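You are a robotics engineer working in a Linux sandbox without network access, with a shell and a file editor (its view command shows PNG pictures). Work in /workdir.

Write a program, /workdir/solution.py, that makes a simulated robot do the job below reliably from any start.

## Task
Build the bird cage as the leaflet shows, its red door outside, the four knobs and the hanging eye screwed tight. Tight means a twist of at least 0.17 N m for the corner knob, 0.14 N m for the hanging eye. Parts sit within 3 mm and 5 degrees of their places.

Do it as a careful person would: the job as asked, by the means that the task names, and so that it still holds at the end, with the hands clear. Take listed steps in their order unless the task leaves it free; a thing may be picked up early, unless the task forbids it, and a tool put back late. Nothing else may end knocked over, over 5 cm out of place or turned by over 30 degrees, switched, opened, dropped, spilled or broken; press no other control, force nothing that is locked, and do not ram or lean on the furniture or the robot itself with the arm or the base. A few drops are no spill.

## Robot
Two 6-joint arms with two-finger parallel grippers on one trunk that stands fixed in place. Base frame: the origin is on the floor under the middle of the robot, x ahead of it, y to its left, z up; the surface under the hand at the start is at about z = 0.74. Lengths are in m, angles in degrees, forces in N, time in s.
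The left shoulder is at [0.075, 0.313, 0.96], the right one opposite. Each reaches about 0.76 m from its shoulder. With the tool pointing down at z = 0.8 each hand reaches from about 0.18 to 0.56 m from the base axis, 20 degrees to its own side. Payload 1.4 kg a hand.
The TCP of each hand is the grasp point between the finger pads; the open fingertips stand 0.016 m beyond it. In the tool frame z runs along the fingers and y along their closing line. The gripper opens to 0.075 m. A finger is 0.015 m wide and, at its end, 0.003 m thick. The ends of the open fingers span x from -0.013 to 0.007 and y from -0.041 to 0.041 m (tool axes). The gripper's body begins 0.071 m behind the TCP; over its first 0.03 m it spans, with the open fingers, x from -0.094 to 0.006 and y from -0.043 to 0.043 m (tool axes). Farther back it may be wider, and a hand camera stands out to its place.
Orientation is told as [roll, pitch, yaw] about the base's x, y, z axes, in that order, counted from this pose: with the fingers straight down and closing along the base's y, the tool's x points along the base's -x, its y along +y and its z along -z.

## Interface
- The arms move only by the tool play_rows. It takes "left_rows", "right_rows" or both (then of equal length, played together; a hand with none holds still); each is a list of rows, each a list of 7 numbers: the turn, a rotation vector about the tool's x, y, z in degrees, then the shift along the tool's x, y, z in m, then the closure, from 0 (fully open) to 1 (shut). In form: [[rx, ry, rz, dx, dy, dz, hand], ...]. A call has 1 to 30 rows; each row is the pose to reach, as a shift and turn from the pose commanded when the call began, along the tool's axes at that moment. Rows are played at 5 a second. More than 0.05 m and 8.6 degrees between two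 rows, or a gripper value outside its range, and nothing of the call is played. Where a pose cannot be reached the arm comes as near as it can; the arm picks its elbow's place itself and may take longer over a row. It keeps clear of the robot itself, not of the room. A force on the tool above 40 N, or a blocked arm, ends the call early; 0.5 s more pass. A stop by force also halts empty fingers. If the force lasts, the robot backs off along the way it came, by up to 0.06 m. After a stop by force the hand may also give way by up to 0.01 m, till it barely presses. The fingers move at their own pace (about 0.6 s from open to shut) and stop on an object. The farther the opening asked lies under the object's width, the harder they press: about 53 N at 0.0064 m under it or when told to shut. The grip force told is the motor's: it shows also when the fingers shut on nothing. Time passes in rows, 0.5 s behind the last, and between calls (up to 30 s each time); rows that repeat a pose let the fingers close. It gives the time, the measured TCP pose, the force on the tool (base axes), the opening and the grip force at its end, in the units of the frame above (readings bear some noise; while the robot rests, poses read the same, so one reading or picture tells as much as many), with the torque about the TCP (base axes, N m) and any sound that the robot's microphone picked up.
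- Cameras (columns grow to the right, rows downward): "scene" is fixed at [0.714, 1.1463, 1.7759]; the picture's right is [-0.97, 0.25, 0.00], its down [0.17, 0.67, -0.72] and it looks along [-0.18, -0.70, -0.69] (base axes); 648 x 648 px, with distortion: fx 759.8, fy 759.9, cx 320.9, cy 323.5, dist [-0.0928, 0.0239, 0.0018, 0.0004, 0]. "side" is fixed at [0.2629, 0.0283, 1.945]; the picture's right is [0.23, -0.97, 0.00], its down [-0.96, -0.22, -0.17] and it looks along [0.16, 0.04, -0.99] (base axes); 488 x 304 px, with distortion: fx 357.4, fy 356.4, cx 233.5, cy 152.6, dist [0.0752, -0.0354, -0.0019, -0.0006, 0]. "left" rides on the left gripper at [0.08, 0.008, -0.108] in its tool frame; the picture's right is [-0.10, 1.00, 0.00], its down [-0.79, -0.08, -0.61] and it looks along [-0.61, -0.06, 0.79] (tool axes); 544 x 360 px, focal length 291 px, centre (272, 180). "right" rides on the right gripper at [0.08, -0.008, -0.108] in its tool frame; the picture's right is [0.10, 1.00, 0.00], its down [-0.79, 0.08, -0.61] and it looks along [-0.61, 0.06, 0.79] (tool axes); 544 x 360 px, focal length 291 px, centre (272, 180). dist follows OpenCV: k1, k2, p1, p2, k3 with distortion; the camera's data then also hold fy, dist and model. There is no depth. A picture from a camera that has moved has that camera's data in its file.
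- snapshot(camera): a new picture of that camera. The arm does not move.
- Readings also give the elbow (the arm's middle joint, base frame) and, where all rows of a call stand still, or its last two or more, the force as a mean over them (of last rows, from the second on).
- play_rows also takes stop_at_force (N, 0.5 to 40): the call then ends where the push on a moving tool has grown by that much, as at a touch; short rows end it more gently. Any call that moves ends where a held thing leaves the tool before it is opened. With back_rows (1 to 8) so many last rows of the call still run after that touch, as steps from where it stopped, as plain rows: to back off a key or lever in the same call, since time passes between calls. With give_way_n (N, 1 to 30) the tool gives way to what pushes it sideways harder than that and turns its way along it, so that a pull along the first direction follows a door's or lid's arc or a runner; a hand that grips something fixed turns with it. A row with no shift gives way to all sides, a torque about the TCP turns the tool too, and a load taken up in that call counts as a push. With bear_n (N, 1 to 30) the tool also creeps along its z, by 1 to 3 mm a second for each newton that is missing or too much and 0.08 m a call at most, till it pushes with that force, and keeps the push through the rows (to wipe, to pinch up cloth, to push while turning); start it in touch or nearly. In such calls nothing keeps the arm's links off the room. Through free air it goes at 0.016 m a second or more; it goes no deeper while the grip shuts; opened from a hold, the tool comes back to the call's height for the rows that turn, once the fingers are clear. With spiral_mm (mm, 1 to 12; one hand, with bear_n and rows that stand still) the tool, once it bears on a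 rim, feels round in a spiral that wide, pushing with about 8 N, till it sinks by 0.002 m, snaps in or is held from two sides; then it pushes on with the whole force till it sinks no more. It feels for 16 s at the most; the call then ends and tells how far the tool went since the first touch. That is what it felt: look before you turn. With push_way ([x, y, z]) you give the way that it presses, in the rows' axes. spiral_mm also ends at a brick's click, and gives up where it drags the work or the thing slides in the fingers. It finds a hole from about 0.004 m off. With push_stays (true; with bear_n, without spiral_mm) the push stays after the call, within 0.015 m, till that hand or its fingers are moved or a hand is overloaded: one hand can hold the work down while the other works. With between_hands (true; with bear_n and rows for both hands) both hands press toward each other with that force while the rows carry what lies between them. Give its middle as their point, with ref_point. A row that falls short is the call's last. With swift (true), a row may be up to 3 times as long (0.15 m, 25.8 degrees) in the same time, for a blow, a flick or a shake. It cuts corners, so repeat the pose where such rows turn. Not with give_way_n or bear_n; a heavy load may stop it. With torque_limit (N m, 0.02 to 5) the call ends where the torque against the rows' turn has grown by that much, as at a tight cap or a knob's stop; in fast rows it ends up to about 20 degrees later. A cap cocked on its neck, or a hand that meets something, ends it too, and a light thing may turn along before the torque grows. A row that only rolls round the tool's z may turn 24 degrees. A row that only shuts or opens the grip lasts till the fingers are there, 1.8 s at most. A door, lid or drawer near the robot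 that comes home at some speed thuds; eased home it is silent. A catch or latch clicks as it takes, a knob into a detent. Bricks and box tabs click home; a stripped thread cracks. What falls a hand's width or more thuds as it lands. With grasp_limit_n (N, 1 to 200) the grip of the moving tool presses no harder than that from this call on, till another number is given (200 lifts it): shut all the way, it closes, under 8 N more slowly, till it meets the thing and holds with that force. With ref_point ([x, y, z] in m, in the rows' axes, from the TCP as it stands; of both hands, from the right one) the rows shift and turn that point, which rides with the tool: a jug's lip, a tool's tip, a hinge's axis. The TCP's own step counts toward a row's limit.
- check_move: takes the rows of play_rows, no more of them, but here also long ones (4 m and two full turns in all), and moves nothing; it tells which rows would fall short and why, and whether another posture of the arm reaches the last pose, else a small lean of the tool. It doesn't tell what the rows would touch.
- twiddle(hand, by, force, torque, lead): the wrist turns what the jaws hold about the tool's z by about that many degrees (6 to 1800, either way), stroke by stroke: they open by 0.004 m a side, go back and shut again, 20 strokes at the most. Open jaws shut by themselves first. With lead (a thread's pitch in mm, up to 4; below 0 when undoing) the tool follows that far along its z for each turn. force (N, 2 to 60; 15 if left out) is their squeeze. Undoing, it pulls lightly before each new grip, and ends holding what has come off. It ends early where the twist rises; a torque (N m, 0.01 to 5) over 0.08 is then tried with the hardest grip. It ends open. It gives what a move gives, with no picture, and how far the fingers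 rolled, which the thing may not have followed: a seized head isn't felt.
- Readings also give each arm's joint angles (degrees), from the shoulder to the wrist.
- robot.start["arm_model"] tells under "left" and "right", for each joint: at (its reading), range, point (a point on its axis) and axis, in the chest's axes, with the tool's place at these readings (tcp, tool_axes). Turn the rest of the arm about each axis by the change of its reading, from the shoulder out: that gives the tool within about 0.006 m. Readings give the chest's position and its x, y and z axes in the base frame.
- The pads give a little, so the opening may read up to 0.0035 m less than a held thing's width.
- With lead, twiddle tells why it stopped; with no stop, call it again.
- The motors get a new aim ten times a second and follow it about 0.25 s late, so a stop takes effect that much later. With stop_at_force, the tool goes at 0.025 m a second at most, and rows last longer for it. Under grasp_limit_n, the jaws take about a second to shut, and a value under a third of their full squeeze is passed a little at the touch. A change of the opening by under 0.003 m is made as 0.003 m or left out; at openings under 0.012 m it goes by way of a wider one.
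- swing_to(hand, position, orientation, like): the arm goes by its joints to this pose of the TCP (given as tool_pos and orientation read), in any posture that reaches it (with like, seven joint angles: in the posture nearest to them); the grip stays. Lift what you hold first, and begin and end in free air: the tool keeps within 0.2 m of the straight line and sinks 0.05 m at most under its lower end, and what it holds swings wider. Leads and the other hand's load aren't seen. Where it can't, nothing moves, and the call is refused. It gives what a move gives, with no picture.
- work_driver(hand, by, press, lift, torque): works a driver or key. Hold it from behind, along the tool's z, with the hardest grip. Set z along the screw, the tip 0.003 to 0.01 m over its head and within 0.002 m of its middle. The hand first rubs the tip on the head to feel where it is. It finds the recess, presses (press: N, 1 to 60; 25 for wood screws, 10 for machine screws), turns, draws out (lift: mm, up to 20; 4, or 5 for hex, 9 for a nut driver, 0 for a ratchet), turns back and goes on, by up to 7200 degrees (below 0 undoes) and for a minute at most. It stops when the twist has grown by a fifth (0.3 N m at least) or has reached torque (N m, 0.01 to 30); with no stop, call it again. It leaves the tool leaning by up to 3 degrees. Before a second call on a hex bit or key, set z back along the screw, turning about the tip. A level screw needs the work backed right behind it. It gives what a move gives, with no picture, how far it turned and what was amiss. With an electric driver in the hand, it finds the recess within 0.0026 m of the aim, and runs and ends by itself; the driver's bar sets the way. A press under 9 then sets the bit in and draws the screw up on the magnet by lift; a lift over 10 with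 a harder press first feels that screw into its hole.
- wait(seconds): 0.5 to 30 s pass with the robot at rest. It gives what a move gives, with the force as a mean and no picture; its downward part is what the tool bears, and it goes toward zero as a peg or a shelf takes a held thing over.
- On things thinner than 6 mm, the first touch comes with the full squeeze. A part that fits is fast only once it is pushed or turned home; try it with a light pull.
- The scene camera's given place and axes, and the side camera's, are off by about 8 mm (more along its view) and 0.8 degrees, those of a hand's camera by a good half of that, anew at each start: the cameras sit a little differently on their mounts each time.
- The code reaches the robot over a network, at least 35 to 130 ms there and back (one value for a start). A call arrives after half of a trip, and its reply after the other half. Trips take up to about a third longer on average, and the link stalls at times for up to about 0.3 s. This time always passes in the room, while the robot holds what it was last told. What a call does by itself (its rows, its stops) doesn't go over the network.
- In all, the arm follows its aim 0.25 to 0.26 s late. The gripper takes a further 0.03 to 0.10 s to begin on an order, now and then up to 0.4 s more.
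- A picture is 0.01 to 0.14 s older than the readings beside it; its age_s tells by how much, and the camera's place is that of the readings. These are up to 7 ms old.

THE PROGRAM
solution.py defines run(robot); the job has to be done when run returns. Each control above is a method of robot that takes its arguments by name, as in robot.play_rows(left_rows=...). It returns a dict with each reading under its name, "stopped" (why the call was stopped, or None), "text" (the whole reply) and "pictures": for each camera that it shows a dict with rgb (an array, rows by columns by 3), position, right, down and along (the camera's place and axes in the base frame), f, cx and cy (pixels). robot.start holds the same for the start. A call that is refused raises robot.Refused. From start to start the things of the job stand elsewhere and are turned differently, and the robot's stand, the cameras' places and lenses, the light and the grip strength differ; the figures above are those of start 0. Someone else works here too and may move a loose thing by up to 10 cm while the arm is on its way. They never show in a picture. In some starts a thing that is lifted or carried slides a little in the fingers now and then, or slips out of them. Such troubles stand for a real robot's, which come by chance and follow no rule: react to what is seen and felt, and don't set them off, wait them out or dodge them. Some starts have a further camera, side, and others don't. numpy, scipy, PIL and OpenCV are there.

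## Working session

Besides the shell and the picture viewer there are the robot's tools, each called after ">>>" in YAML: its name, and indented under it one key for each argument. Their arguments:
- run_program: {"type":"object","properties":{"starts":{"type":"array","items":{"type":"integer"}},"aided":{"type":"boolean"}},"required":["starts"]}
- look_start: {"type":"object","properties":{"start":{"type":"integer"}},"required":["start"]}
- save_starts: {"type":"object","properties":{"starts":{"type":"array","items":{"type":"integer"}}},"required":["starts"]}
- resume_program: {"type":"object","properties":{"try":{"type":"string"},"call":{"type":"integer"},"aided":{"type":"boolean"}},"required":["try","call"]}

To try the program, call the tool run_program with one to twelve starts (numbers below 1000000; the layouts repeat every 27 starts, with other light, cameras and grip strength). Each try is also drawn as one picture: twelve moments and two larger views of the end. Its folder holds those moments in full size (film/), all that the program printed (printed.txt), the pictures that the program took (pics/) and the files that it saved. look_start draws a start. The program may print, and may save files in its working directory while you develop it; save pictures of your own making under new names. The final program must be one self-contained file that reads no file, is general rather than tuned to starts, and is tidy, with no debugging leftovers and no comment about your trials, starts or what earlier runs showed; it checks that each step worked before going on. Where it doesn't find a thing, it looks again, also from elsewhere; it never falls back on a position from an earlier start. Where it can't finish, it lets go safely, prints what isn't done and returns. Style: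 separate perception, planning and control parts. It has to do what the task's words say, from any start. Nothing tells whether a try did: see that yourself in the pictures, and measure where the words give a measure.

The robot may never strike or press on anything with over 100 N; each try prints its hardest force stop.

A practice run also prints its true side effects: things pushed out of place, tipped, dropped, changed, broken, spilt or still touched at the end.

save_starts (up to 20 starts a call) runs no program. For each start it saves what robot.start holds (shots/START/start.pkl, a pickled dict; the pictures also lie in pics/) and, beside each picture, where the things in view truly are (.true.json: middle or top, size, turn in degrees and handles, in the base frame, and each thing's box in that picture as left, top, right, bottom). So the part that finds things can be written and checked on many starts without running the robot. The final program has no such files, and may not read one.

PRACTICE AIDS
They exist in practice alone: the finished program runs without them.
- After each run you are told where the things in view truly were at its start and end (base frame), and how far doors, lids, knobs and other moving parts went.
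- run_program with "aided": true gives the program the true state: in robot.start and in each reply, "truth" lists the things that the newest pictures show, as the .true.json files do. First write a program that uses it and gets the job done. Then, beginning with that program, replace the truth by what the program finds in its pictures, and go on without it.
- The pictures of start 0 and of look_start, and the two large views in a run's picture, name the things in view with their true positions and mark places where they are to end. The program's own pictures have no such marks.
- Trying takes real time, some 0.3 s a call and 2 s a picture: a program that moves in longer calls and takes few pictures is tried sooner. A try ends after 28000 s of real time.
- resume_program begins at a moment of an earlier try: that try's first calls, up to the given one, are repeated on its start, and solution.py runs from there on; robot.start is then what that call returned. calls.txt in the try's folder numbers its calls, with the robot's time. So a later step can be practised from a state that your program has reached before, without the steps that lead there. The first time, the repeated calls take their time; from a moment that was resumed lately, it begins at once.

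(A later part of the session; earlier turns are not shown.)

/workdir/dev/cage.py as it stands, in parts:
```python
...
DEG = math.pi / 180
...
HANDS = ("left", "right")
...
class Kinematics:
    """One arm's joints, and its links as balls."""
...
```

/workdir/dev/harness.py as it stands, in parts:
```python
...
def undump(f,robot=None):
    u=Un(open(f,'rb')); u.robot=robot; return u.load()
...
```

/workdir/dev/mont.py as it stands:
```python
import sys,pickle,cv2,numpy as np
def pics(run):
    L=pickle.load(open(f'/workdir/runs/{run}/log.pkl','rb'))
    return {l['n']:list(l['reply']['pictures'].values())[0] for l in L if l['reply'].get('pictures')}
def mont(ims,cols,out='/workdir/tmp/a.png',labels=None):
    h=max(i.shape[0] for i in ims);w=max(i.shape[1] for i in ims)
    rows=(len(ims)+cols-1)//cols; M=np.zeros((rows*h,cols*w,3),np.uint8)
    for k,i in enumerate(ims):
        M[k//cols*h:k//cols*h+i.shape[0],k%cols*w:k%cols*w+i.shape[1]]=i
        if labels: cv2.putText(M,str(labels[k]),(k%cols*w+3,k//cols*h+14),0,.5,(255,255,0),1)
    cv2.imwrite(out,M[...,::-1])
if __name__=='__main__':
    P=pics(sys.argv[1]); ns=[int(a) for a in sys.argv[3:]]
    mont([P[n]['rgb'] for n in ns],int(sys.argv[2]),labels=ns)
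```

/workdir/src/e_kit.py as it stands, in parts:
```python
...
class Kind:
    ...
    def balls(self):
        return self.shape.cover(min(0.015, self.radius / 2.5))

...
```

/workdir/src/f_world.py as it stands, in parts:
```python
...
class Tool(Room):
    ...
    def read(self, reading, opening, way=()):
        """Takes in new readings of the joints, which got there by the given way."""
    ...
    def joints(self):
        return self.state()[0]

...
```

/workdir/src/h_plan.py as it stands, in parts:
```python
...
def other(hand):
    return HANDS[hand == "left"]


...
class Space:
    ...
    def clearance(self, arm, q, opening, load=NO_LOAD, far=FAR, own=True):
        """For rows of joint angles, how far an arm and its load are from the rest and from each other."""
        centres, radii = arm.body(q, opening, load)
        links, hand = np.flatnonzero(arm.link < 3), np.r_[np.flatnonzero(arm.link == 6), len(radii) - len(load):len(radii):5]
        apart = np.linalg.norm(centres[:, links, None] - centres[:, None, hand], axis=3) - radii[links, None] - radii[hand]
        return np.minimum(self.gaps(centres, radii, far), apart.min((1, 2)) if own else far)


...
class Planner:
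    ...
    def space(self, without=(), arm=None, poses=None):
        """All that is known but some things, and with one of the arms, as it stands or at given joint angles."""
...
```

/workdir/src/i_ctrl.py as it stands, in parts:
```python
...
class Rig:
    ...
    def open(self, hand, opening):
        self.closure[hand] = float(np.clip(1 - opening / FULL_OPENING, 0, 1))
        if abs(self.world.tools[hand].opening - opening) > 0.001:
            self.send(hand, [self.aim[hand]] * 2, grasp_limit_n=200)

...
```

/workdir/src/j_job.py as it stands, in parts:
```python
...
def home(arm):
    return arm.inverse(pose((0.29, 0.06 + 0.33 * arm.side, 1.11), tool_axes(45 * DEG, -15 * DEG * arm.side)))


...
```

```bash
cd /workdir; cat src/g_find.py src/i_ctrl.py src/j_job.py
```

```text
# ---------------------------------------------------------------------------- perception: finding things

def likeness(tones, material):
    """The probability density of tones under a material."""
    x, y = unit(TONES[material, 1:] - GREY)
    scaled = (tones - TONES[material]) @ (np.array([(1, 0, 0), (0, x, -y), (0, y, x)]) / TONE_SPREADS[material])
    return np.exp(-0.5 * (scaled ** 2).sum(-1)) / (15.7 * TONE_SPREADS[material].prod())


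class Chart:
    """How much better each material explains each pixel than the things that are known do."""

    def __init__(self, picture, into, things):
        self.picture, self.into = picture, into
        self.placed = [(thing.kind.shape, into @ thing.pose()) for thing in things]
        shown, self.depth = np.zeros_like(picture.sight, np.uint8), np.full_like(picture.sight, 9)
        if things:
            shown, self.depth = Tracer(picture, self.placed).render()
        tones = tone(picture.smooth)
        v, u = np.mgrid[:picture.height:4, :picture.width:4].reshape(2, -1)
        ahead = (np.abs(self.hits(u, v, TABLE_Z)[:, :2] - (0.6, 0)) < (0.25, 0.45)).all(1)
        bare = (shown[v, u] == TABLE) | ahead & (shown[v, u] == UNKNOWN)
        cast, sample = np.zeros(3), tones[v, u][bare & (picture.sight[v, u] > 50)]
        for _ in range(4):
            weights = likeness(sample - cast, TABLE)
            cast = weights @ (sample - TONES[TABLE]) * (0.4, 0.7, 0.7) / (weights.sum() + 2000)
        like = np.array([likeness(tones - cast, material) for material in range(len(TONES))], np.float32)
        expected = np.max([like[m] * cv2.dilate(np.uint8(shown == m), np.ones((3, 3))) for m in np.unique(shown)], 0)
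        self.gain = np.log((like + 0.4) / (expected + 0.4))
        self.gain[:, (shown == PAPER) | (picture.sight < 50)] = 0

    def hits(self, u, v, height):
        """Where the rays of pixels meet a level plane."""
        camera = inv(self.into)
        rays = self.picture.rays(np.column_stack([u, v])) @ camera[:3, :3].T
        return camera[:3, 3] + rays * ((height - camera[2, 3]) / np.minimum(rays[:, 2], -0.05))[:, None]

    def score(self, kind, poses, count):
        """How well each of the poses explains the picture's colours."""
        chosen = np.linspace(0, len(kind.points) - 1, count).astype(int)
        poses = self.into @ poses
        turn = poses[:, :3, :3].transpose(0, 2, 1)
        points = kind.points[chosen] @ turn + poses[:, None, :3, 3]
        depth = np.maximum(points[..., 2], 0.03)
        area = np.maximum(-(kind.normals[chosen] @ turn * points).sum(2), 0) / depth ** 3
        u, v = np.rint(self.picture.project(points)).astype(int).transpose(2, 0, 1)
        inside = (u >= 0) & (v >= 0) & (u < self.picture.width) & (v < self.picture.height)
        u, v = u * inside, v * inside
        gain = self.gain[kind.materials[chosen], v, u] * (inside & (depth < self.depth[v, u] + 0.01))
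        pixels = area.sum(1) * kind.area * len(kind.points) / count * self.picture.f ** 2
        return (gain * area).sum(1) / (area.sum(1) + 1e-9) * np.log1p(pixels / 100) / 3

    def support(self, kind, T, rng):
        """The best support that the picture's edges give to a pose near T, weighted by their number, and that pose."""
        slip, tip = 2 + 60 * kind.radius, 0.5 if kind.radius > 0.05 else 5
        carry = twice(self.into[:3, :3]) @ lever(-T[:3, :3] @ kind.middle)
        reach = np.clip(2.5 * slip * MM * self.picture.f / np.linalg.norm(apply(self.into @ T, kind.middle)), 5, 30)
        guess, evidence = fit_body(lambda U: Marks(self.picture, self.placed + [(kind.shape, U)], [len(self.placed)]),
                                   self.into @ T, carry @ spread((slip, slip, 2), (tip, tip, 8)) @ carry.T, reach, rng)
        if evidence is None:
            return 0.0, T
        return (evidence.support - SUPPORTED) * math.log1p(evidence.count / 20), inv(self.into) @ nudge(guess, evidence.move)


class Finder:
    """Searches pictures for things that lie at unknown places."""

    def __init__(self, world):
        self.world, self.rng = world, world.rng

    def charts(self, pictures):
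        return [Chart(picture, inv(picture.place if picture.name in HANDS else picture.camera.pose()), self.world.known())
                for picture in pictures]

    def ground(self, points, kind):
        """The height of the table, or of a flat thing on it, under points."""
        height = np.full(points.shape[:-1], TABLE_Z)
        for thing in (self.world.things[name] for name in ("rack", "base")):
            if thing.known and kind.radius < 0.13:
                shape = thing.kind.shape
                over = (np.abs(apply(inv(thing.pose()), points) - shape.centre[0]) < shape.half[0])[..., :2].all(-1)
                height[over] = TABLE_Z + 2 * shape.half[0, 2]
        return height

    def lay(self, kind, rests, places):
        """Poses of a kind at rest, from rows of x, y and yaw."""
        poses = np.tile(np.eye(4), (len(places), 1, 1))
        poses[:, :3, :3], poses[:, :2, 3] = turns(2, places[:, 2]), places[:, :2]
        poses[:, 2, 3] = self.ground(poses[:, :3, 3], kind)
        return poses @ np.array(kind.rests)[rests]

    def guesses(self, kind, chart, count):
        """Rests and places that put a point of the kind on a pixel of that point's colour."""
        material = np.bincount(kind.materials, (kind.normals[:, 2] > 0.5) + 0.3).argmax()
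        odds = np.maximum(chart.gain[material].ravel() - 0.7, 0).astype(float) ** 2 + 1e-9
        v, u = np.divmod(self.rng.choice(len(odds), count, p=odds / odds.sum()), chart.picture.width)
        rests, yaw = self.rng.integers(len(kind.rests), size=count), self.rng.uniform(-math.pi, math.pi, count)
        rest = np.array(kind.rests)[rests]
        spot = kind.points[self.rng.choice(np.flatnonzero(kind.materials == material), count)]
        spot = np.einsum("nij,nj->ni", turns(2, yaw), np.einsum("nij,nj->ni", rest[:, :3, :3], spot) + rest[:, :3, 3])
        return rests, np.column_stack([(chart.hits(u, v, TABLE_Z + spot[:, 2]) - spot)[:, :2], yaw])

    def search(self, kind, charts, allowed, tries=6):
        """The likeliest resting poses of a kind with their scores, the best first."""
        def score(rests, places, count):
            poses = self.lay(kind, rests, places)
            return sum(chart.score(kind, poses, count) for chart in charts) - 99.0 * ~allowed(places)

        rests, places = map(np.concatenate, zip(*(self.guesses(kind, chart, 12000 // len(charts)) for chart in charts)))
        rests, places = rests[allowed(places)][:5000], places[allowed(places)][:5000]
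        scores, found = score(rests, places, 60), []
        while len(found) < tries and scores.max(initial=-99) > -50:
            best = scores.argmax()
            rest, cloud = rests[best], places[best:best + 1]
            for size in (0.2, 0.12, 0.07, 0.04, 0.025):
                jitter = self.rng.normal(size=(120, 3)) * size * (kind.radius, kind.radius, 1.6)
                cloud = np.vstack([cloud, cloud[self.rng.integers(len(cloud), size=120)] + jitter])
                merits = score(np.full(len(cloud), rest), cloud, 240)
                cloud = cloud[np.argsort(-merits)[:8]]
            T = self.lay(kind, [rest], cloud[:1])[0]
            supports, fitted = zip(*(chart.support(kind, T, self.rng) for chart in charts))
            U = fitted[np.argmax(supports)]
            cloud[0] = (*apply(U, kind.middle)[:2], cloud[0, 2] + gap(U, T)[5])
            found.append((merits.max() + 4 * sum(supports), self.lay(kind, [rest], cloud[:1])[0]))
            period = 2 * math.pi / len(kind.twins) if kind.rests[rest][2, 2] > 0.99 else 2 * math.pi
            for centre in (places[best], cloud[0]):
                alike = (rests == rest) & (np.abs(wrap(places[:, 2] - centre[2], period)) < 35 * DEG)
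                scores[alike & (np.linalg.norm(places[:, :2] - centre[:2], axis=1) < kind.radius)] = -99
        return sorted(found, key=lambda pair: -pair[0])

    def on_table(self, places):
        table = self.world.things["table"]
        if not table.known:
            return (places[:, 0] > 0.2) & (places[:, 0] < 0.95) & (np.abs(places[:, 1]) < 0.8)
        local = apply(inv(table.pose()), places * (1, 1, 0))
        return (np.abs(local) < table.kind.shape.hi)[:, :2].all(1)

    def best(self, thing, charts, near=None, within=0.15, looks=None):
        """The best score and pose for a thing on the table, clear of the others of its size."""
        others = [one.middle()[:2] for one in self.world.known() if one is not thing and one.parent is self.world.room
                  and 0.6 < one.kind.radius / thing.kind.radius < 1.6 and one.kind.radius < 0.05]

        def allowed(places):
            ok = self.on_table(places)
            for middle in others:
                ok &= np.linalg.norm(places[:, :2] - middle, axis=1) > 0.018
            return ok if near is None else ok & (np.linalg.norm(places[:, :2] - near[:2], axis=1) < within)

        return (self.search(looks or thing.kind, charts, allowed) or [(-math.inf, None)])[0]

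    def settle(self, thing, T):
        """Notes that a thing has been found at about the pose T."""
        small = thing.kind.radius < 0.05
        thing.reset(self.world.room, T, spread((0, 0, 0.1), 0.05))
        thing.loosen(spread((4, 4, 1.5), (5, 5, 12)) if small else spread((12, 12, 0), (0, 0, 3)), thing.kind.middle)
        thing.known, thing.fitted = True, False

    def find(self, things, pictures, least=1.0, **where):
        """Finds lost things in pictures, the plainest first; gives those that it does not find."""
        lost = list(things)
        for thing in lost:
            thing.known = False
        while lost:
            charts, found = self.charts(pictures), []
            firsts = {thing.kind: thing for thing in reversed(lost)}.values()
            for (score, T), thing in sorted(((self.best(thing, charts, **where), thing) for thing in firsts), key=lambda one: -one[0][0]):
                if score > least and all(np.linalg.norm(apply(T, thing.kind.middle) - one.middle())
                                         > min(one.kind.radius, thing.kind.radius) for one in found):
                    self.settle(thing, T)
                    found.append(thing)
            if not found:
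                break
            lost = [thing for thing in lost if thing not in found]
        return lost


# ---------------------------------------------------------------------------- control

FRICTION_LAG = np.array([0.22, 0.5, 0.4, 0.25, 0.33, 0.28]) * DEG


class Trouble(Exception):
    """A step did not go as it should."""


def eased(count):
    """Shares of a way for so many rows, starting and ending slowly."""
    share = np.arange(1, count + 1) / count
    return share * share * (3 - 2 * share)


class Rig:
    """Drives the robot's arms to true joint angles, and keeps the world's tools up to date."""

    def __init__(self, robot, world):
        self.robot, self.world = robot, world
        self.nominal = {hand: Kinematics(hand) for hand in HANDS}
        self.aim, self.heading = {}, {hand: np.zeros(6) for hand in HANDS}
        self.closure = {hand: 1 - robot.start[f"{hand}_opening"] / FULL_OPENING for hand in HANDS}
        self.note(robot.start)

    def note(self, reply, moved=None, way=()):
        self.reply = {name: value for name, value in reply.items() if name != "pictures"}
        for hand, tool in self.world.tools.items():
            R = Rotation.from_euler("xyz", reply[f"{hand}_orientation"], degrees=True).as_matrix() @ TOOL_DOWN
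            reading = self.nominal[hand].inverse(pose(reply[f"{hand}_tool_pos"], R))
            if np.isnan(reading).any():
                reading = np.delete(reply[f"{hand}_joint angles"], 2) * DEG
            tool.read(reading, reply[f"{hand}_opening"], way if hand == moved else ())

    def snapshot(self, camera):
        return self.world.take(camera, self.robot.snapshot(camera=camera)["pictures"][camera])

    def anchor(self, hand):
        """Makes the pose that is commanded a known one: that at which the hand stands."""
        self.aim[hand] = self.world.tools[hand].reading
        T = self.nominal[hand].forward(self.aim[hand])
        angles = Rotation.from_matrix(T[:3, :3] @ TOOL_DOWN).as_euler("xyz", degrees=True)
        try:
            self.note(self.robot.swing_to(hand=hand, position=T[:3, 3].tolist(), orientation=angles.tolist()))
        except self.robot.Refused:
            pass

    def send(self, hand, aims, way=(), **options):
        """Plays one call of rows through joint readings; tells why it was stopped, if it was."""
        steps = inv(self.nominal[hand].forward(self.aim[hand])) @ self.nominal[hand].forward(np.array(aims))
        rows = [[*(rotvec(step[:3, :3]) / DEG).tolist(), *step[:3, 3].tolist(), float(self.closure[hand])] for step in steps]
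        reply = self.robot.play_rows(**{f"{hand}_rows": rows}, **options)
        self.note(reply, hand, way)
        self.aim[hand] = self.world.tools[hand].reading if reply["stopped"] else aims[-1]
        return reply["stopped"]

    def follow(self, hand, q, trim=0.0, **options):
        """Goes through rows of true joint angles, leading each joint by its friction's lag."""
        tool = self.world.tools[hand]
        if np.isnan(q).any():
            raise Trouble(f"the {hand} arm cannot reach")
        headings, lashes = [self.heading[hand]], [tool.lash]
        for step in np.diff(np.vstack([tool.joints(), q]), axis=0):
            headings.append(np.clip(headings[-1] + step / (0.2 * DEG), -1, 1))
            lashes.append(np.clip(lashes[-1] + step / (0.3 * DEG), -1, 1))
        readings = tool.readings_at(q, np.array(lashes[1:]))
        aims = np.clip(readings + FRICTION_LAG * headings[1:] + trim, LIMITS[:, 0] + 0.2 * DEG, LIMITS[:, 1] - 0.2 * DEG)
        for first in range(0, len(q), 30):
            stopped = self.send(hand, aims[first:first + 30], readings[first:first + 30], **options)
            if stopped:
                self.heading[hand] = np.zeros(6)
                return stopped
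        self.heading[hand] = headings[-1]
        return None

    def rows(self, hand, corners, pace):
        """Joint angles for rows along straight legs in joint space, at about pace metres a row."""
        arm, rows = self.world.tools[hand].arm, []
        for a, b in zip(corners, corners[1:]):
            poses = arm.forward(np.linspace(a, b, 9))
            steps = np.array([gap(U, T) for T, U in zip(poses, poses[1:])])
            length = 8 * max(np.linalg.norm(steps[:, :3], axis=1).max(), 0.3 * np.linalg.norm(steps[:, 3:], axis=1).max())
            rows.append(a + (b - a) * eased(int(1.5 * length / pace) + 2)[:, None])
        return np.vstack(rows)

    def line(self, hand, start, end, pace):
        """Joint angles for rows along a straight line of the tool."""
        step = gap(end, start)
        length = max(np.linalg.norm(step[:3]), 0.3 * np.linalg.norm(step[3:]))
        poses = [nudge(start, step * share) for share in eased(int(1.5 * length / pace) + 3)]
        return self.world.tools[hand].arm.inverse(np.array(poses))

    def move(self, hand, q, trim=0.0):
        stopped = self.follow(hand, q, trim)
        if stopped:
            raise Trouble(f"the {hand} arm was stopped: {stopped}")

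    def glide(self, hand, end, pace=0.012, trim=0.0):
        """Moves the tool straight to a pose."""
        self.move(hand, self.line(hand, self.world.tools[hand].pose(), end, pace), trim)

    def miss(self, hand, T):
        """By how much the joints fall short of those for the pose T."""
        tool = self.world.tools[hand]
        return tool.arm.inverse(T) - tool.joints()

    def open(self, hand, opening):
        self.closure[hand] = float(np.clip(1 - opening / FULL_OPENING, 0, 1))
        if abs(self.world.tools[hand].opening - opening) > 0.001:
            self.send(hand, [self.aim[hand]] * 2, grasp_limit_n=200)

    def shut(self, hand, force):
        """Shuts the fingers, and gives the opening at which they stop."""
        self.closure[hand] = 1.0
        self.send(hand, [self.aim[hand]] * (3 if force > 50 else 6), grasp_limit_n=200 if force > 50 else force)
        return self.world.tools[hand].opening


# ---------------------------------------------------------------------------- the job

def home(arm):
    return arm.inverse(pose((0.29, 0.06 + 0.33 * arm.side, 1.11), tool_axes(45 * DEG, -15 * DEG * arm.side)))


class Worker:
    """Looks at, picks up, passes on and sets down the parts."""

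    def __init__(self, robot):
        self.world = World()
        self.rig, self.planner, self.finder = Rig(robot, self.world), Planner(self.world), Finder(self.world)
        self.things, self.tools = self.world.things, self.world.tools
        self.fixed = [name for name in robot.start["pictures"] if name not in HANDS]

    def look(self, camera, only=None):
        picture = self.rig.snapshot(camera)
        picture.supports = self.world.observe(picture, only)
        return picture

    def go(self, hand, goal, pace=0.036):
        """Moves an arm to joint angles by a free path, sending the other arm home if it is in the way."""
        tool, idle = self.tools[hand], other(hand)
        blocked = self.planner.space(arm=idle).clearance(tool.arm, goal, tool.opening, self.planner.load(hand))[0] < 0.002
        corners = None if blocked else self.planner.path(hand, goal)
        if corners is None and travel(self.tools[idle].joints(), home(self.tools[idle].arm)) > 0.02:
            away = self.planner.path(idle, home(self.tools[idle].arm))
            if away is not None:
                self.rig.move(idle, self.rig.rows(idle, away, pace))
        corners = self.planner.path(hand, goal) if corners is None else corners
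        if corners is None:
            raise Trouble(f"the {hand} arm finds no free path")
        self.rig.move(hand, self.rig.rows(hand, corners, pace))

    def go_home(self, hand):
        if travel(self.tools[hand].joints(), home(self.tools[hand].arm)) > 0.02:
            self.go(hand, home(self.tools[hand].arm))

    def make_room(self, hand, poses, opening):
        """Sends the other arm home if it is near where this one has to go."""
        tool, idle = self.tools[hand], self.tools[other(hand)]
        centres, radii = idle.arm.body(idle.joints(), idle.opening, self.planner.load(idle.hand))
        if Space([], centres[0], radii).clearance(tool.arm, tool.arm.inverse(np.array(poses)), opening, self.planner.load(hand),
                                                  own=False).min() < 0.03:
            self.go_home(idle.hand)

    def peer(self, hand, point, distances, without=()):
        """Takes a hand's picture of a point from a free view, if it has one."""
        space, sight = self.planner.space(arm=other(hand)), self.planner.space(without, other(hand))
        for q, camera in itertools.islice(zip(*self.planner.views(hand, point, distances, space)), 80):
            ray = np.linspace(camera[:3, 3], point + 0.04 * unit(camera[:3, 3] - point), 30)
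            if camera[2, 2] < -0.6 and sight.gaps(ray[None], np.zeros(30))[0] > 0.012:
                self.go(hand, q)
                return self.look(hand)
        return None

    def survey(self, start):
        """Finds the furniture and the parts, and learns on them how the arms and the cameras are off."""
        for hand in HANDS:
            self.world.sight_fingers(hand, start["pictures"][hand])
            self.rig.anchor(hand)
        for hand in HANDS:
            self.go_home(hand)
        pictures = [self.rig.snapshot(name) for name in self.fixed]
        rack, table = self.things["rack"], self.things["table"]
        if self.finder.find([rack], pictures, 2.0, looks=FULL_RACK):
            raise Trouble("the rack is not to be seen")
        for name, local in SLOTS.items():
            self.things[name].reset(rack, local, spread((0.5, 0.5, 0.1), (0.3, 0.3, 0.5 if "perch" not in name else 5)))
            self.things[name].known = True
        table.reset(rack, slot(5.5, -264, 0), spread((6, 6, 0.1), (0.02, 0.02, 0.2)))
        table.known = True
        for picture in pictures:
            self.world.observe(picture)
        big = [self.things[name] for name in ("leaflet", "base", "roof", "tray")]
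        lost = self.finder.find(big, pictures, 3.0)
        for picture in pictures:
            self.world.observe(picture, big)
        pictures += [self.look(hand) for hand in HANDS]
        for hand, x, y in (("left", -170, 430), ("left", 0, 300), ("left", -120, 50), ("right", -150, -420), ("right", 0, -250), ("right", -120, 0)):
            pictures += filter(None, [self.peer(hand, apply(table.pose(), (x * MM, y * MM, 0.05)), (0.3, 0.42), self.world.known())])
            if y in (50, 0):
                self.go_home(hand)
        lost = self.finder.find(lost, pictures, 3.0)
        self.planner.surveyed = not lost
        self.finder.find([thing for thing in self.things.values() if not thing.known], pictures, 2.0)
        self.pictures = pictures


def run(robot):
    Worker(robot).survey(robot.start)
```

```bash
cd /workdir; cat src/h_plan.py; cat dev/harness.py dev/env.py dev/build.sh dev/x1.py
```

```text
# ---------------------------------------------------------------------------- planning

SWEEP = np.array([0.45, 0.45, 0.35, 0.25, 0.2, 0.12])  # how far the hand goes per radian of each joint
MARGIN, STANDOFF, FAR = 0.014, 0.05, 0.05
NO_LOAD = np.zeros((0, 4))


def other(hand):
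    return HANDS[hand == "left"]


def travel(a, b):
    return np.linalg.norm((a - b) * SWEEP, axis=-1)


def carried(kind, T):
    """The balls that enclose a part at the pose T."""
    return np.column_stack([apply(T, kind.balls[:, :3]), kind.balls[:, 3]])


def backed(tool, distance):
    return tool @ pose(-distance * EZ)


def line(start, end, count):
    """Poses that go evenly from one to another."""
    return np.array([nudge(start, gap(end, start) * share) for share in np.linspace(0, 1, count)])


class Space:
    """The solids, and the balls of an arm, that something has to keep clear of."""

    def __init__(self, placed, centres=np.zeros((0, 3)), radii=np.zeros(0)):
        self.placed, self.centres, self.radii = placed, centres, radii
        corners = np.array([apply(T, (s.lo + s.hi + CORNERS * (s.hi - s.lo)) / 2) for s, T in placed]).reshape(-1, 8, 3)
        self.lo, self.hi, self.into = corners.min(1), corners.max(1), [inv(T) for _, T in placed]

    def gaps(self, centres, radii, far=FAR):
        """For each row of balls the least gap, as far as it is under the given distance."""
        points, radii = centres.reshape(-1, 3), np.tile(radii, len(centres))
        least, reach = np.full(len(points), far), radii[:, None] + far
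        lo, hi = points - reach, points + reach
        for i in np.flatnonzero(((self.lo < hi.max(0)) & (self.hi > lo.min(0))).all(1)):
            near = np.flatnonzero(((lo < self.hi[i]) & (hi > self.lo[i])).all(1))
            if len(near):
                least[near] = np.minimum(least[near], self.placed[i][0].distance(apply(self.into[i], points[near])) - radii[near])
        if len(self.centres):
            near = np.flatnonzero(((lo < self.centres.max(0) + 0.05) & (hi > self.centres.min(0) - 0.05)).all(1))
            least[near] = np.minimum(least[near], (cdist(points[near], self.centres) - self.radii).min(1) - radii[near])
        return least.reshape(len(centres), -1).min(1)

    def clearance(self, arm, q, opening, load=NO_LOAD, far=FAR, own=True):
        """For rows of joint angles, how far an arm and its load are from the rest and from each other."""
        centres, radii = arm.body(q, opening, load)
        links, hand = np.flatnonzero(arm.link < 3), np.r_[np.flatnonzero(arm.link == 6), len(radii) - len(load):len(radii):5]
        apart = np.linalg.norm(centres[:, links, None] - centres[:, None, hand], axis=3) - radii[links, None] - radii[hand]
        return np.minimum(self.gaps(centres, radii, far), apart.min((1, 2)) if own else far)


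Site = collections.namedtuple("Site", "pose lift kind")  # a place for a part, and how far above it the part is free


class Planner:
    """Finds free paths, and chains of holds that take a part from where it is to where it should be."""

    def __init__(self, world):
        self.world, self.rng, self.surveyed = world, np.random.default_rng(2), False

    def space(self, without=(), arm=None, poses=None):
        """All that is known but some things, and with one of the arms, as it stands or at given joint angles."""
        placed = [(thing.kind.shape, thing.pose()) for thing in self.world.known() if thing not in without
                  and (not isinstance(thing.parent, Tool) or thing.parent.hand == arm)]
        placed.append((STAND, np.eye(4)))
        if self.world.things["table"].known:
            placed.append((SURROUNDS, self.world.things["table"].pose()))
        if not self.surveyed:
            placed.append((UNSEEN, np.eye(4)))
        if arm is None:
            return Space(placed)
        tool = self.world.tools[arm]
        centres, radii = tool.arm.body(tool.joints() if poses is None else poses, tool.opening)
        return Space(placed, centres.reshape(-1, 3), np.tile(radii * 1.15, len(centres)))

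    def load(self, hand):
        thing = self.world.held(hand)
        return carried(thing.kind, thing.local) if thing else NO_LOAD

    def effort(self, hand, q):
        """A cost that grows toward the joints' limits and is infinite beyond them."""
        room = joint_room(q - self.world.tools[hand].errors[0]) / DEG
        return np.where(room > 3, 1.5 * np.exp(-(np.maximum(room, 3) - 3) / 5), np.inf)

    def path(self, hand, goal):
        """Joint angles between which the arm can go straight to get to the goal, or None."""
        tool, space, load = self.world.tools[hand], self.space(arm=other(hand)), self.load(hand)
        ends = np.array([tool.joints(), goal])
        tight = space.clearance(tool.arm, ends, tool.opening, load)
        wanted = MARGIN + (0.012 if len(load) > 100 else 0)

        def free(a, b):
            q = np.linspace(a, b, int(travel(a, b) / 0.012) + 2)
            need = np.minimum(wanted, (tight - 0.002 + 0.2 * travel(q[:, None], ends)).min(1))
            return all((space.clearance(tool.arm, q[k::4], tool.opening, load, wanted + MM) >= need[k::4]).all()
                       for k in (2, 0, 1, 3) if k < len(q))

        if free(*ends):
            return ends
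        for count in (60, 250, 700):
            nodes = np.vstack([ends, self.waypoints(hand, ends, count)])
            fine = np.concatenate([space.clearance(tool.arm, part, tool.opening, load) for part in np.array_split(nodes, 12)])
            nodes = nodes[(fine > np.minimum(wanted, tight.max())) | (np.arange(len(nodes)) < 2)]
            costs, sound = travel(nodes[:, None], nodes) + 0.03, set()
            for _ in range(count * 2):
                way = shortest(costs, 0, 1)
                if way is None:
                    break
                legs = sorted(zip(way, way[1:]), key=lambda leg: min(leg) > 1)
                bad = next((leg for leg in legs if leg not in sound and not (free(*nodes[list(leg)]) and not sound.add(leg))), None)
                if bad is None:
                    return nodes[way]
                costs[bad] = costs[bad[::-1]] = np.inf
        return None

    def waypoints(self, hand, ends, count):
        """Joint angles to try a path through: above and round its ends, and scattered between them."""
        arm = self.world.tools[hand].arm
        steps = [(0, 0, z) for z in (0.03, 0.06, 0.1, 0.15)] + [(-0.05, 0, 0.02), (0, 0.06, 0.02), (0, -0.06, 0.02)]
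        near = [shifted(T, step) for T in arm.forward(ends) for step in steps]
        near += [backed(T, distance) for T in arm.forward(ends) for distance in (0.04, 0.09)]
        between = ends[0] + (ends[1] - ends[0]) * self.rng.choice((0, 0.2, 0.4, 0.6, 0.8, 1), (count, 1))
        between += self.rng.uniform(0.1, 1, (count, 1)) * (self.rng.normal(size=(count, 6)) * (15, 12, 14, 16, 14, 18)
                                                           + (0, -16, 2, -14, 0, 0)) * DEG
        nodes = np.vstack([arm.inverse(np.array(near)), between])
        return nodes[np.isfinite(self.effort(hand, nodes))]

    def site(self, thing, T, kind="seat"):
        """A site at the pose T, with the lift that frees the part from what stands round it."""
        balls, lifts = carried(thing.kind, T), np.arange(0.03, 0.24, 0.01)
        gaps = self.space([thing]).gaps(balls[:, :3] + lifts[:, None, None] * EZ, balls[:, 3], 0.012)
        return Site(T, lifts[gaps.argmax()], kind)

    def reach(self, hand, grasps, sites):
        """The cost of each grasp at each site, as far as the joints and the table allow it."""
        arm = self.world.tools[hand].arm
        tools = np.array([site.pose for site in sites]) @ np.array([grasp.tool for grasp in grasps])[:, None]
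        lifts = np.broadcast_to([site.lift for site in sites], tools.shape[:2])
        balls = np.vstack([arm.balls[arm.link == 6], arm.finger[:2]])
        lowest = (tools[..., 2, :3] @ balls[:, :3].T - balls[:, 3]).min(-1) + tools[..., 2, 3]
        cost = np.where(lowest > TABLE_Z, 0.0, np.inf)
        for back, up in ((0, 0), (0, 1), (STANDOFF, 0)):
            open_ = np.isfinite(cost)
            poses = backed(tools[open_], back)
            poses[:, 2, 3] += up * lifts[open_]
            cost[open_] = np.maximum(cost[open_], self.effort(hand, arm.inverse(poses)))
        return cost

    def access(self, space, hold, site):
        """A cost for the tightness of going to a grasp at a site and lifting from it; infinite where it touches."""
        arm, grasp = self.world.tools[hold.hand].arm, hold.grasp
        tool = site.pose @ grasp.tool
        near = space.clearance(arm, arm.inverse(line(tool, backed(tool, STANDOFF), 4)), grasp.opening, far=0.015).min()
        if near > 0.002 and site.lift:
            q = arm.inverse(line(tool, shifted(tool, site.lift * EZ), int(site.lift / 0.025) + 2)[1:])
            near = min(near, space.clearance(arm, q, grasp.width, far=0.015).min())
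        return 1.5 * math.exp(-(near - 0.002) / 0.004) if near > 0.002 else math.inf

    def passing(self, space, giver, taker, site):
        """Whether one hand can take a part from the other at a site."""
        for mover, still in ((taker, giver), (giver, taker)):
            arm = self.world.tools[still.hand].arm
            centres, radii = arm.body(arm.inverse(site.pose @ still.grasp.tool), still.grasp.width)
            if self.access(Space(space.placed, centres[0], radii * 1.1 + 0.002), mover, site) == math.inf:
                return False
        return True

    def choices(self, thing, sites, hands):
        """All holds that reach one of the sites, with their costs there."""
        holds, costs = [], []
        for hand in hands:
            cost = self.reach(hand, thing.kind.grasps, sites) + np.array([grasp.cost for grasp in thing.kind.grasps])[:, None]
            chosen = np.flatnonzero(np.isfinite(cost).any(1))
            holds += [Hold(hand, thing.kind.grasps[i]) for i in chosen]
            costs.append(cost[chosen])
        return holds, np.vstack(costs)

    def table(self, holds, sites):
        """The cost of each hold at each site."""
        cost = np.empty((len(holds), len(sites)))
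        for hand in {hold.hand for hold in holds} if sites else ():
            rows = [i for i, hold in enumerate(holds) if hold.hand == hand]
            cost[rows] = self.reach(hand, [holds[i].grasp for i in rows], sites)
        return cost

    def route(self, thing, goals, hands=HANDS, liking=None):
        """The cost of a way for a thing to one of the goal sites, and its legs: each a hold and the site it leads to."""
        space, start = self.space([thing]), self.site(thing, thing.pose(), "start")
        access = functools.cache(lambda hold, k: self.access(space, hold, goals[k] if k >= 0 else start) if k >= 0 or not held else 0)
        held = isinstance(thing.parent, Tool)
        firsts, first_costs = ([self.world.hold(thing)], np.zeros((1, 1))) if held else self.choices(thing, [start], hands)

        def at_goals(holds):
            return self.table(holds, goals) + (liking(holds, goals) if liking and holds else 0)

        totals, best = first_costs + at_goals(firsts), (math.inf, None)
        for i, k in zip(*np.unravel_index(np.argsort(totals, axis=None), totals.shape)):
            if totals[i, k] >= best[0] - 0.2 or access.cache_info().currsize > 900:
                break
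            if access(firsts[i], -1) < math.inf:
                best = min(best, (totals[i, k] + access(firsts[i], -1) + access(firsts[i], k), [(firsts[i], goals[k])]),
                           key=lambda option: option[0])
        if best[0] < 6:
            return best
        lasts = self.choices(thing, goals, hands)[0]
        last_costs = at_goals(lasts) + np.array([hold.grasp.cost for hold in lasts]).reshape(-1, 1)
        entries = self.usable(firsts, first_costs, lambda hold, k: access(hold, -1))
        exits = self.usable(lasts, last_costs, access)
        return min(best, self.relay(thing, space, entries, exits, goals, hands), key=lambda option: option[0])

    def usable(self, holds, costs, access):
        """A varied choice of the holds that are free at a site: for each its cost and that site's number."""
        found, tries = {}, collections.Counter()
        order = np.argsort(costs + self.rng.uniform(0, 2.5, costs.shape), axis=None)
        for i, k in zip(*np.unravel_index(order[:np.isfinite(costs).sum()], costs.shape)):
            hold = holds[i]
            if hold not in found and tries[hold.hand] < 400:
                tries[hold.hand] += 1
                if access(hold, k) < math.inf:
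                    found[hold] = (costs[i, k] + access(hold, k), k)
                    tries[hold.hand] += 6
        return found

    def relay(self, thing, space, entries, exits, goals, hands):
        """The cheapest chain of holds from an entry to an exit, changing on the table or between the hands."""
        if not entries or not exits:
            return math.inf, None
        grasps = thing.kind.grasps
        spare = [Hold(hand, grasps[i]) for hand in hands for i in self.rng.permutation(len(grasps))[:90]]
        holds = list(dict.fromkeys([*entries, *exits, *spare]))
        rests, airs = self.resting_sites(thing), self.air_sites(thing, space) if len(hands) == 2 else []
        at_rest, in_air = self.table(holds, rests), self.table(holds, airs)
        apart, n = self.hands_apart(holds), len(holds)
        own = np.array([hold.grasp.cost for hold in holds])
        costs = np.full((n + 2, n + 2), np.inf)
        costs[n, :n] = [entries.get(hold, (np.inf,))[0] + 0.01 for hold in holds]
        costs[:n, n + 1] = [exits.get(hold, (np.inf,))[0] - hold.grasp.cost + 0.01 for hold in holds]
        free = functools.cache(lambda i, k: self.access(space, holds[i], rests[k]) < 1.2)
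        by_table, by_air = soft_least(at_rest) + 3, soft_least(in_air) + apart + 3.5
        for _ in range(300):
            costs[:n, :n] = np.minimum(by_table, by_air) + own
            way, legs = shortest(costs, n, n + 1), []
            if way is None:
                break
            for i, j in zip(way[1:-2], way[2:-1]):
                links, table, sites = (by_table, at_rest, rests) if by_table[i, j] < by_air[i, j] else (by_air, in_air, airs)
                both = table[i] + table[j]
                site = next((sites[k] for k in np.argsort(both)[:min(6, np.isfinite(both).sum())] if (
                    free(i, k) and free(j, k) if sites is rests else self.passing(space, holds[i], holds[j], sites[k]))), None)
                if site is None:
                    links[i, j] = np.inf
                    costs[n, i] += 0.1
                    costs[j, n + 1] += 0.1
                    break
                legs.append((holds[i], site))
            else:
                last = holds[way[-2]]
                return costs[way[:-1], way[1:]].sum(), legs + [(last, goals[exits[last][1]])]
        return math.inf, None

    def hands_apart(self, holds):
        """For each pair of holds a cost for the nearness of the hands; infinite for the same hand or where they meet."""
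        arm = self.world.tools["left"].arm
        shapes = [np.vstack([arm.balls[arm.link == 6], arm.fingers(hold.grasp.opening)[::2]]) for hold in holds]
        centres = np.array([apply(hold.grasp.tool, balls[:, :3]) for hold, balls in zip(holds, shapes)])
        radii, left = shapes[0][:, 3], np.array([hold.hand == "left" for hold in holds])
        cost = np.full((len(holds), len(holds)), np.inf)
        for i in np.flatnonzero(left) if not left.all() else ():
            gaps = (cdist(centres[~left].reshape(-1, 3), centres[i]) - radii).min(1).reshape(-1, len(radii)) - radii
            cost[i, ~left] = cost[~left, i] = np.where(gaps.min(1) > 0.005, 3 * np.exp(-gaps.min(1) / 0.008), np.inf)
        return cost

    def resting_sites(self, thing, count=400):
        """Free places on the table where the thing can be set down."""
        kind, table = thing.kind, self.world.things["table"]
        if not kind.stands:
            return []
        space, places = self.space([thing, table]), self.rng.uniform((0.28, -0.5, -math.pi), (0.64, 0.62, math.pi), (3000, 3))
        poses = np.array([flat_pose(*place) @ kind.stands[self.rng.integers(len(kind.stands))] for place in places])
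        balls = kind.balls[np.linspace(0, len(kind.balls) - 1, 40).astype(int)]
        centres = balls[:, :3] @ poses[:, :3, :3].transpose(0, 2, 1) + poses[:, None, :3, 3]
        inside = (np.abs(apply(inv(table.pose()), centres)) < table.kind.shape.hi - 0.025)[..., :2].all((1, 2))
        centres[..., 2] = np.maximum(centres[..., 2], TABLE_Z + 0.012)
        clear = space.gaps(centres[inside], balls[:, 3] * 0, 0.031) > 0.03
        return [Site(T, 0.04, "table") for T in poses[inside][clear][:count]]

    def air_sites(self, thing, space, count=700):
        """Free places in the air, between the arms, for a handover."""
        kind, sites = thing.kind, []
        upright = Rotation.from_rotvec(self.rng.normal(size=(count // 2, 3)) * 0.3) * Rotation.from_euler(
            "z", self.rng.uniform(0, 2 * math.pi, count // 2))
        for R in np.concatenate([upright.as_matrix(), Rotation.random(count, self.rng).as_matrix()]):
            middle = self.rng.uniform((0.33, -0.12, 0.88), (0.55, 0.12, 1.15))
            if space.gaps(middle[None, None], np.array([kind.radius]))[0] > 0.03:
                sites.append(Site(pose(middle - R @ kind.middle, R), 0.0, "air"))
        return sites

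    def views(self, hand, target, distances, space, count=1500):
        """Joint angles, the nearest first, at which a hand's camera has a free sight of a point."""
        tool, mount = self.world.tools[hand], self.world.cameras[hand].local
        heading, dip, roll, distance = self.rng.uniform((-2.6, 0.15, -1.0, distances[0]), (2.6, 1.5, 1.0, distances[1]), (count, 4)).T
        R = turns(2, heading - math.pi / 2) @ turns(0, -math.pi / 2 - dip) @ turns(2, roll)
        cameras = np.tile(np.eye(4), (count, 1, 1))
        cameras[:, :3, :3], cameras[:, :3, 3] = R @ rot_x(-15 * DEG), target - R[:, :, 2] * distance[:, None]
        q = tool.arm.inverse(cameras @ inv(mount))
        cost = self.effort(hand, q) * 0.3 + np.nan_to_num(travel(q, tool.joints()))
        order = np.argsort(cost)[:min(np.isfinite(cost).sum(), 300)]
        if len(order):
            order = order[space.clearance(tool.arm, q[order], tool.opening, self.load(hand)) > 0.025]
        return q[order], cameras[order]


def soft_least(costs):
    """For each pair of rows, about the least sum of their costs in one column."""
    odds = np.exp(-3 * costs).astype(np.float32)
    with np.errstate(divide="ignore"):
        return np.maximum(-np.log(odds @ odds.T).astype(float) / 3 + 1, 0)


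def shortest(costs, start, end):
    """The nodes on the cheapest way through a table of costs, or None."""
    distances, before = csgraph.dijkstra(np.where(np.isfinite(costs), costs, 0), indices=start, return_predecessors=True)
    way = [end]
    while np.isfinite(distances[end]) and way[0] != start:
        way.insert(0, before[way[0]])
    return way if np.isfinite(distances[end]) else None
"""dev harness: logs calls and pictures, checkpoints the worker's state"""
import pickle,time,os,io,cv2,numpy as np,traceback
import cage
from cage import *
np.set_printoptions(precision=2,suppress=True,linewidth=220)
class Pk(pickle.Pickler):
    def persistent_id(s,o):
        if isinstance(o,Kind): return [k for k,v in KINDS.items() if v is o][0]
        if isinstance(o,Bot): return 'robot'
class Un(pickle.Unpickler):
    def persistent_load(s,k): return s.robot if k=='robot' else KINDS[k]
def dump(o,f):
    with open(f,'wb') as h: Pk(h).dump(o)
def undump(f,robot=None):
    u=Un(open(f,'rb')); u.robot=robot; return u.load()
def overlay(w,pic,k=1,only=None,cam=None):
    th=w.known(); im=(255*(pic.rgb/255.)**.8).astype('uint8'); im[pic.sight<50]=im[pic.sight<50]*(.85,.85,1)
    im=cv2.resize(im,None,fx=k,fy=k,interpolation=cv2.INTER_CUBIC)
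    idx=[i for i,t in enumerate(th) if only is None or t.name in only]
    if idx:
      M=Marks(pic,[(t.kind.shape,inv(pic.place)@t.pose()) for t in th],idx)
      if len(M.pixel):
        M.search(3,2); ok=(M.fits/(1+M.offsets**2)**2).max(1)
        for p,n,o in zip(M.pixel,M.normal,ok):
          q=(p+.5)*k-.5; t=n[::-1]*(1,-1)*k*.6
          cv2.line(im,tuple(((q-t)*16).astype(int)),tuple(((q+t)*16).astype(int)),(0,255,255) if o>.2 else (255,0,255),1,cv2.LINE_AA,4)
    return im
class Bot:
    def __init__(s,robot,n=0): s.r=robot; s.start=robot.start; s.Refused=robot.Refused; s.n=n; s.f=open('trace.txt','w'); s.clock=0; s.t0=time.time()
    def __getattr__(s,name):
        def call(**k):
            s.n+=1
            try: r=getattr(s.r,name)(**k)
            except s.Refused as e: log('REFUSED',name,str(e)[:300]); raise
            s.last=r; s.clock=r.get('clock',s.clock)
            if r.get('stopped'): log('STOPPED',r['stopped'][:200])
            for key in r:
                if 'reach' in key or 'sound' in key or 'heard' in key: log('NOTE',key,str(r[key])[:200])
            s.f.write(f"#{s.n} {name} { {a:(len(b) if 'rows' in a else b) for a,b in k.items()} }\n{r.get('text','') if name!='snapshot' else ''}\n"); s.f.flush()
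            return r
        return call
BOT=None; LOG=None
def log(*a):
    print(f'[{BOT.n} {BOT.clock:.0f}s {time.time()-BOT.t0:.0f}r]',*a,file=LOG,flush=True)
def mm(g): return '['+' '.join(f'{v:.1f}' for v in g[:3]*1e3)+' | '+' '.join(f'{v:.1f}' for v in g[3:]/DEG)+']'
def begin(robot,n=0,states=False):
    global BOT,LOG
    BOT=Bot(robot,n); LOG=open('log.txt','w'); os.makedirs('ov',exist_ok=True); os.makedirs('ck',exist_ok=True); cage.log=log; cage.mm=mm
    old=World.observe
    def observe(self,picture,only=None):
        if states:
            dump((self,dict(rgb=picture.rgb,f=picture.f,centre=picture.centre,name=picture.name,sight=picture.sight.astype('f2')),only),f'ov/{BOT.n:04d}.pkl')
        r=old(self,picture,only)
        cv2.imwrite(f'ov/{BOT.n:04d}_{picture.name}.jpg',overlay(self,picture)[...,::-1],[1,92])
        print(f'    see {BOT.n} {picture.name}',' '.join(f"{t.name.replace(' ','')}:{v:.2f}" for t,v in r.items()),file=LOG,flush=True)
        return r
    World.observe=observe
    return BOT
def checkpoint(w,tag=''):
    dump(w,f'ck/{BOT.n}.pkl'); log('CHECKPOINT',tag)
def restore(robot,run,n,**k):
    b=begin(robot,n,**k); w=undump(f'/workdir/runs/{run}/ck/{n}.pkl',b); return w
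import os
os.environ['OMP_NUM_THREADS']='1';os.environ['OPENBLAS_NUM_THREADS']='1'
import glob,pickle,json,time,sys
os.system('cat /workdir/src/*.py > /workdir/dev/cage.py')
import cage,harness
from harness import *
np.set_printoptions(precision=2,suppress=True,linewidth=200)
from mont import mont
def start_of(n): return pickle.load(open(f'/workdir/shots/{n}/start.pkl','rb'))
def reading_of(d,h):
    T=pose(d[h+'_tool_pos'],Rotation.from_euler('xyz',d[h+'_orientation'],degrees=True).as_matrix()@TOOL_DOWN)
    return Kinematics(h).inverse(T)
def world_of(d):
    w=World()
    for h in HANDS: w.tools[h].read(reading_of(d,h),d[h+'_opening']); w.tools[h].lash[:]=0
    return w
def truth(start):
    T={}
    for f in glob.glob(f'/workdir/shots/{start}/pics/*.true.json'):
        for t in json.load(open(f))['things']: T[(t['name'],tuple(t['centre']))]=t
    nm={'cage base':'base','cage floor insert':'tray','short cage panel':'short','long cage panel':'long','doorway cage panel':'doorway','corner post':'post','perch':'perch','seed cup':'cup','cage roof':'roof','cage door':'door'}
    return [(nm[t['name']],t) for t in T.values()]
def ideal(rack=(.63,.33)):
    w=World()
    def put(n,T,par=None): t=w.things[n]; t.reset(par or w.room,T,ON_TABLE); t.known=True; return t
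    r=put('rack',flat_pose(*rack,0)); put('table',pose((.0055,-.264,0)),r); put('leaflet',flat_pose(rack[0]+.13,rack[1]-.31,0))
    for n,T in SLOTS.items(): put(n,T,r)
    for t in w.tools.values(): t.arm.foot[:3,:3]=np.eye(3)
    w.put=put; P=Planner(w); P.surveyed=True
    return w,P
def show(legs):
    if not legs: return 'NONE'
    o=[]
    for h,s in legs:
        T=s.pose@h.grasp.tool; o.append(f"{h.hand[0]}{(h.grasp.centre*1e3).round().astype(int).tolist()}p{math.degrees(math.acos(-T[2,2])):.0f}>{s.kind}".replace(' ',''))
    return ' '.join(o)
#!/bin/bash
# usage: build.sh experiment.py  -> dev solution.py
cd /workdir; cat src/*.py > dev/cage.py
(echo "import sys,os; os.environ['OMP_NUM_THREADS']='1'; os.environ['OPENBLAS_NUM_THREADS']='1'; sys.path.insert(0,'/workdir/dev')"; echo "import harness; from harness import *"; cat dev/$1) > solution.py
cd dev; python -c "import cage"
def run(robot):
    b=begin(robot); w=Worker(b)
    try: w.survey(b.start)
    except Exception: log(traceback.format_exc())
    for t in w.things.values(): log(t.name,t.known,t.middle()*1e3,round(yaw_of(t.pose())/DEG),round(tilt_of(t.pose())/DEG))
    for h,t in w.tools.items(): log(h,t.errors[0]/DEG,t.errors[2]/DEG,mm(gap(t.arm.foot,Kinematics(h).foot)))
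    checkpoint(w)
```

```bash
cd /workdir/dev; head -12 ../runs/010_start1/log.txt; cat > t.py <<'E'
from env import *
w=undump('../runs/010_start1/ck/3.pkl')
for h in HANDS:
    t=w.tools[h]; g=home(t.arm); print(h,t.joints()/DEG,g/DEG)
    for sv in (False,True):
        w.planner.surveyed=sv
        sp=w.planner.space(arm=other(h)); print(sp.clearance(t.arm,np.array([t.joints(),g]),t.opening), sp.clearance(t.arm,np.array([t.joints(),g]),t.opening,own=False))
E
python t.py
```

```text
[3 5s 5r] Traceback (most recent call last):
  File "solution.py", line 5, in run
    try: w.survey(b.start)
         ~~~~~~~~^^^^^^^^^
  File "/workdir/dev/cage.py", line 2000, in survey
    self.go_home(hand)
    ~~~~~~~~~~~~^^^^^^
  File "/workdir/dev/cage.py", line 1974, in go_home
    self.go(hand, home(self.tools[hand].arm))
    ~~~~~~~^^^^^^^^^^^^^^^^^^^^^^^^^^^^^^^^^^
  File "/workdir/dev/cage.py", line 1969, in go
    raise Trouble(f"the {hand} arm finds no free path")
left [-36.54 -21.25  98.04  72.55  56.75 -41.98] [-36.76 -21.01  98.06  72.13  56.66 -42.19]
[0.01 0.01] [0.05 0.05]
[0.01 0.01] [0.05 0.05]
right [42.02 14.09 79.96 86.74 89.73 41.85] [  3.08 -31.64 105.6   62.58  81.64  -8.52]
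[0.01 0.02] [0.05 0.05]
[0.01 0.02] [0.05 0.05]
```

```bash
cd /workdir; python - <<'E'
import re
p='src/h_plan.py'; s=open(p).read()
s=s.replace("""        links, hand = np.flatnonzero(arm.link < 3), np.r_[np.flatnonzero(arm.link == 6), len(radii) - len(load):len(radii):5]
""","""        links, hand = np.flatnonzero(arm.link < 3), np.r_[len(arm.link) - 9, len(radii) - len(load):len(radii):5]
""")
open(p,'w').write(s)
E
cd dev; python - <<'E'
from env import *
a=Kinematics('left'); print(a.balls[len(a.link)-9])
E
python t.py; ./build.sh x1.py
```

```text
[ 0.09  0.01 -0.12  0.02]
left [-36.54 -21.25  98.04  72.55  56.75 -41.98] [-36.76 -21.01  98.06  72.13  56.66 -42.19]
[0.05 0.05] [0.05 0.05]
[0.05 0.05] [0.05 0.05]
right [42.02 14.09 79.96 86.74 89.73 41.85] [  3.08 -31.64 105.6   62.58  81.64  -8.52]
[0.05 0.05] [0.05 0.05]
[0.05 0.05] [0.05 0.05]
```

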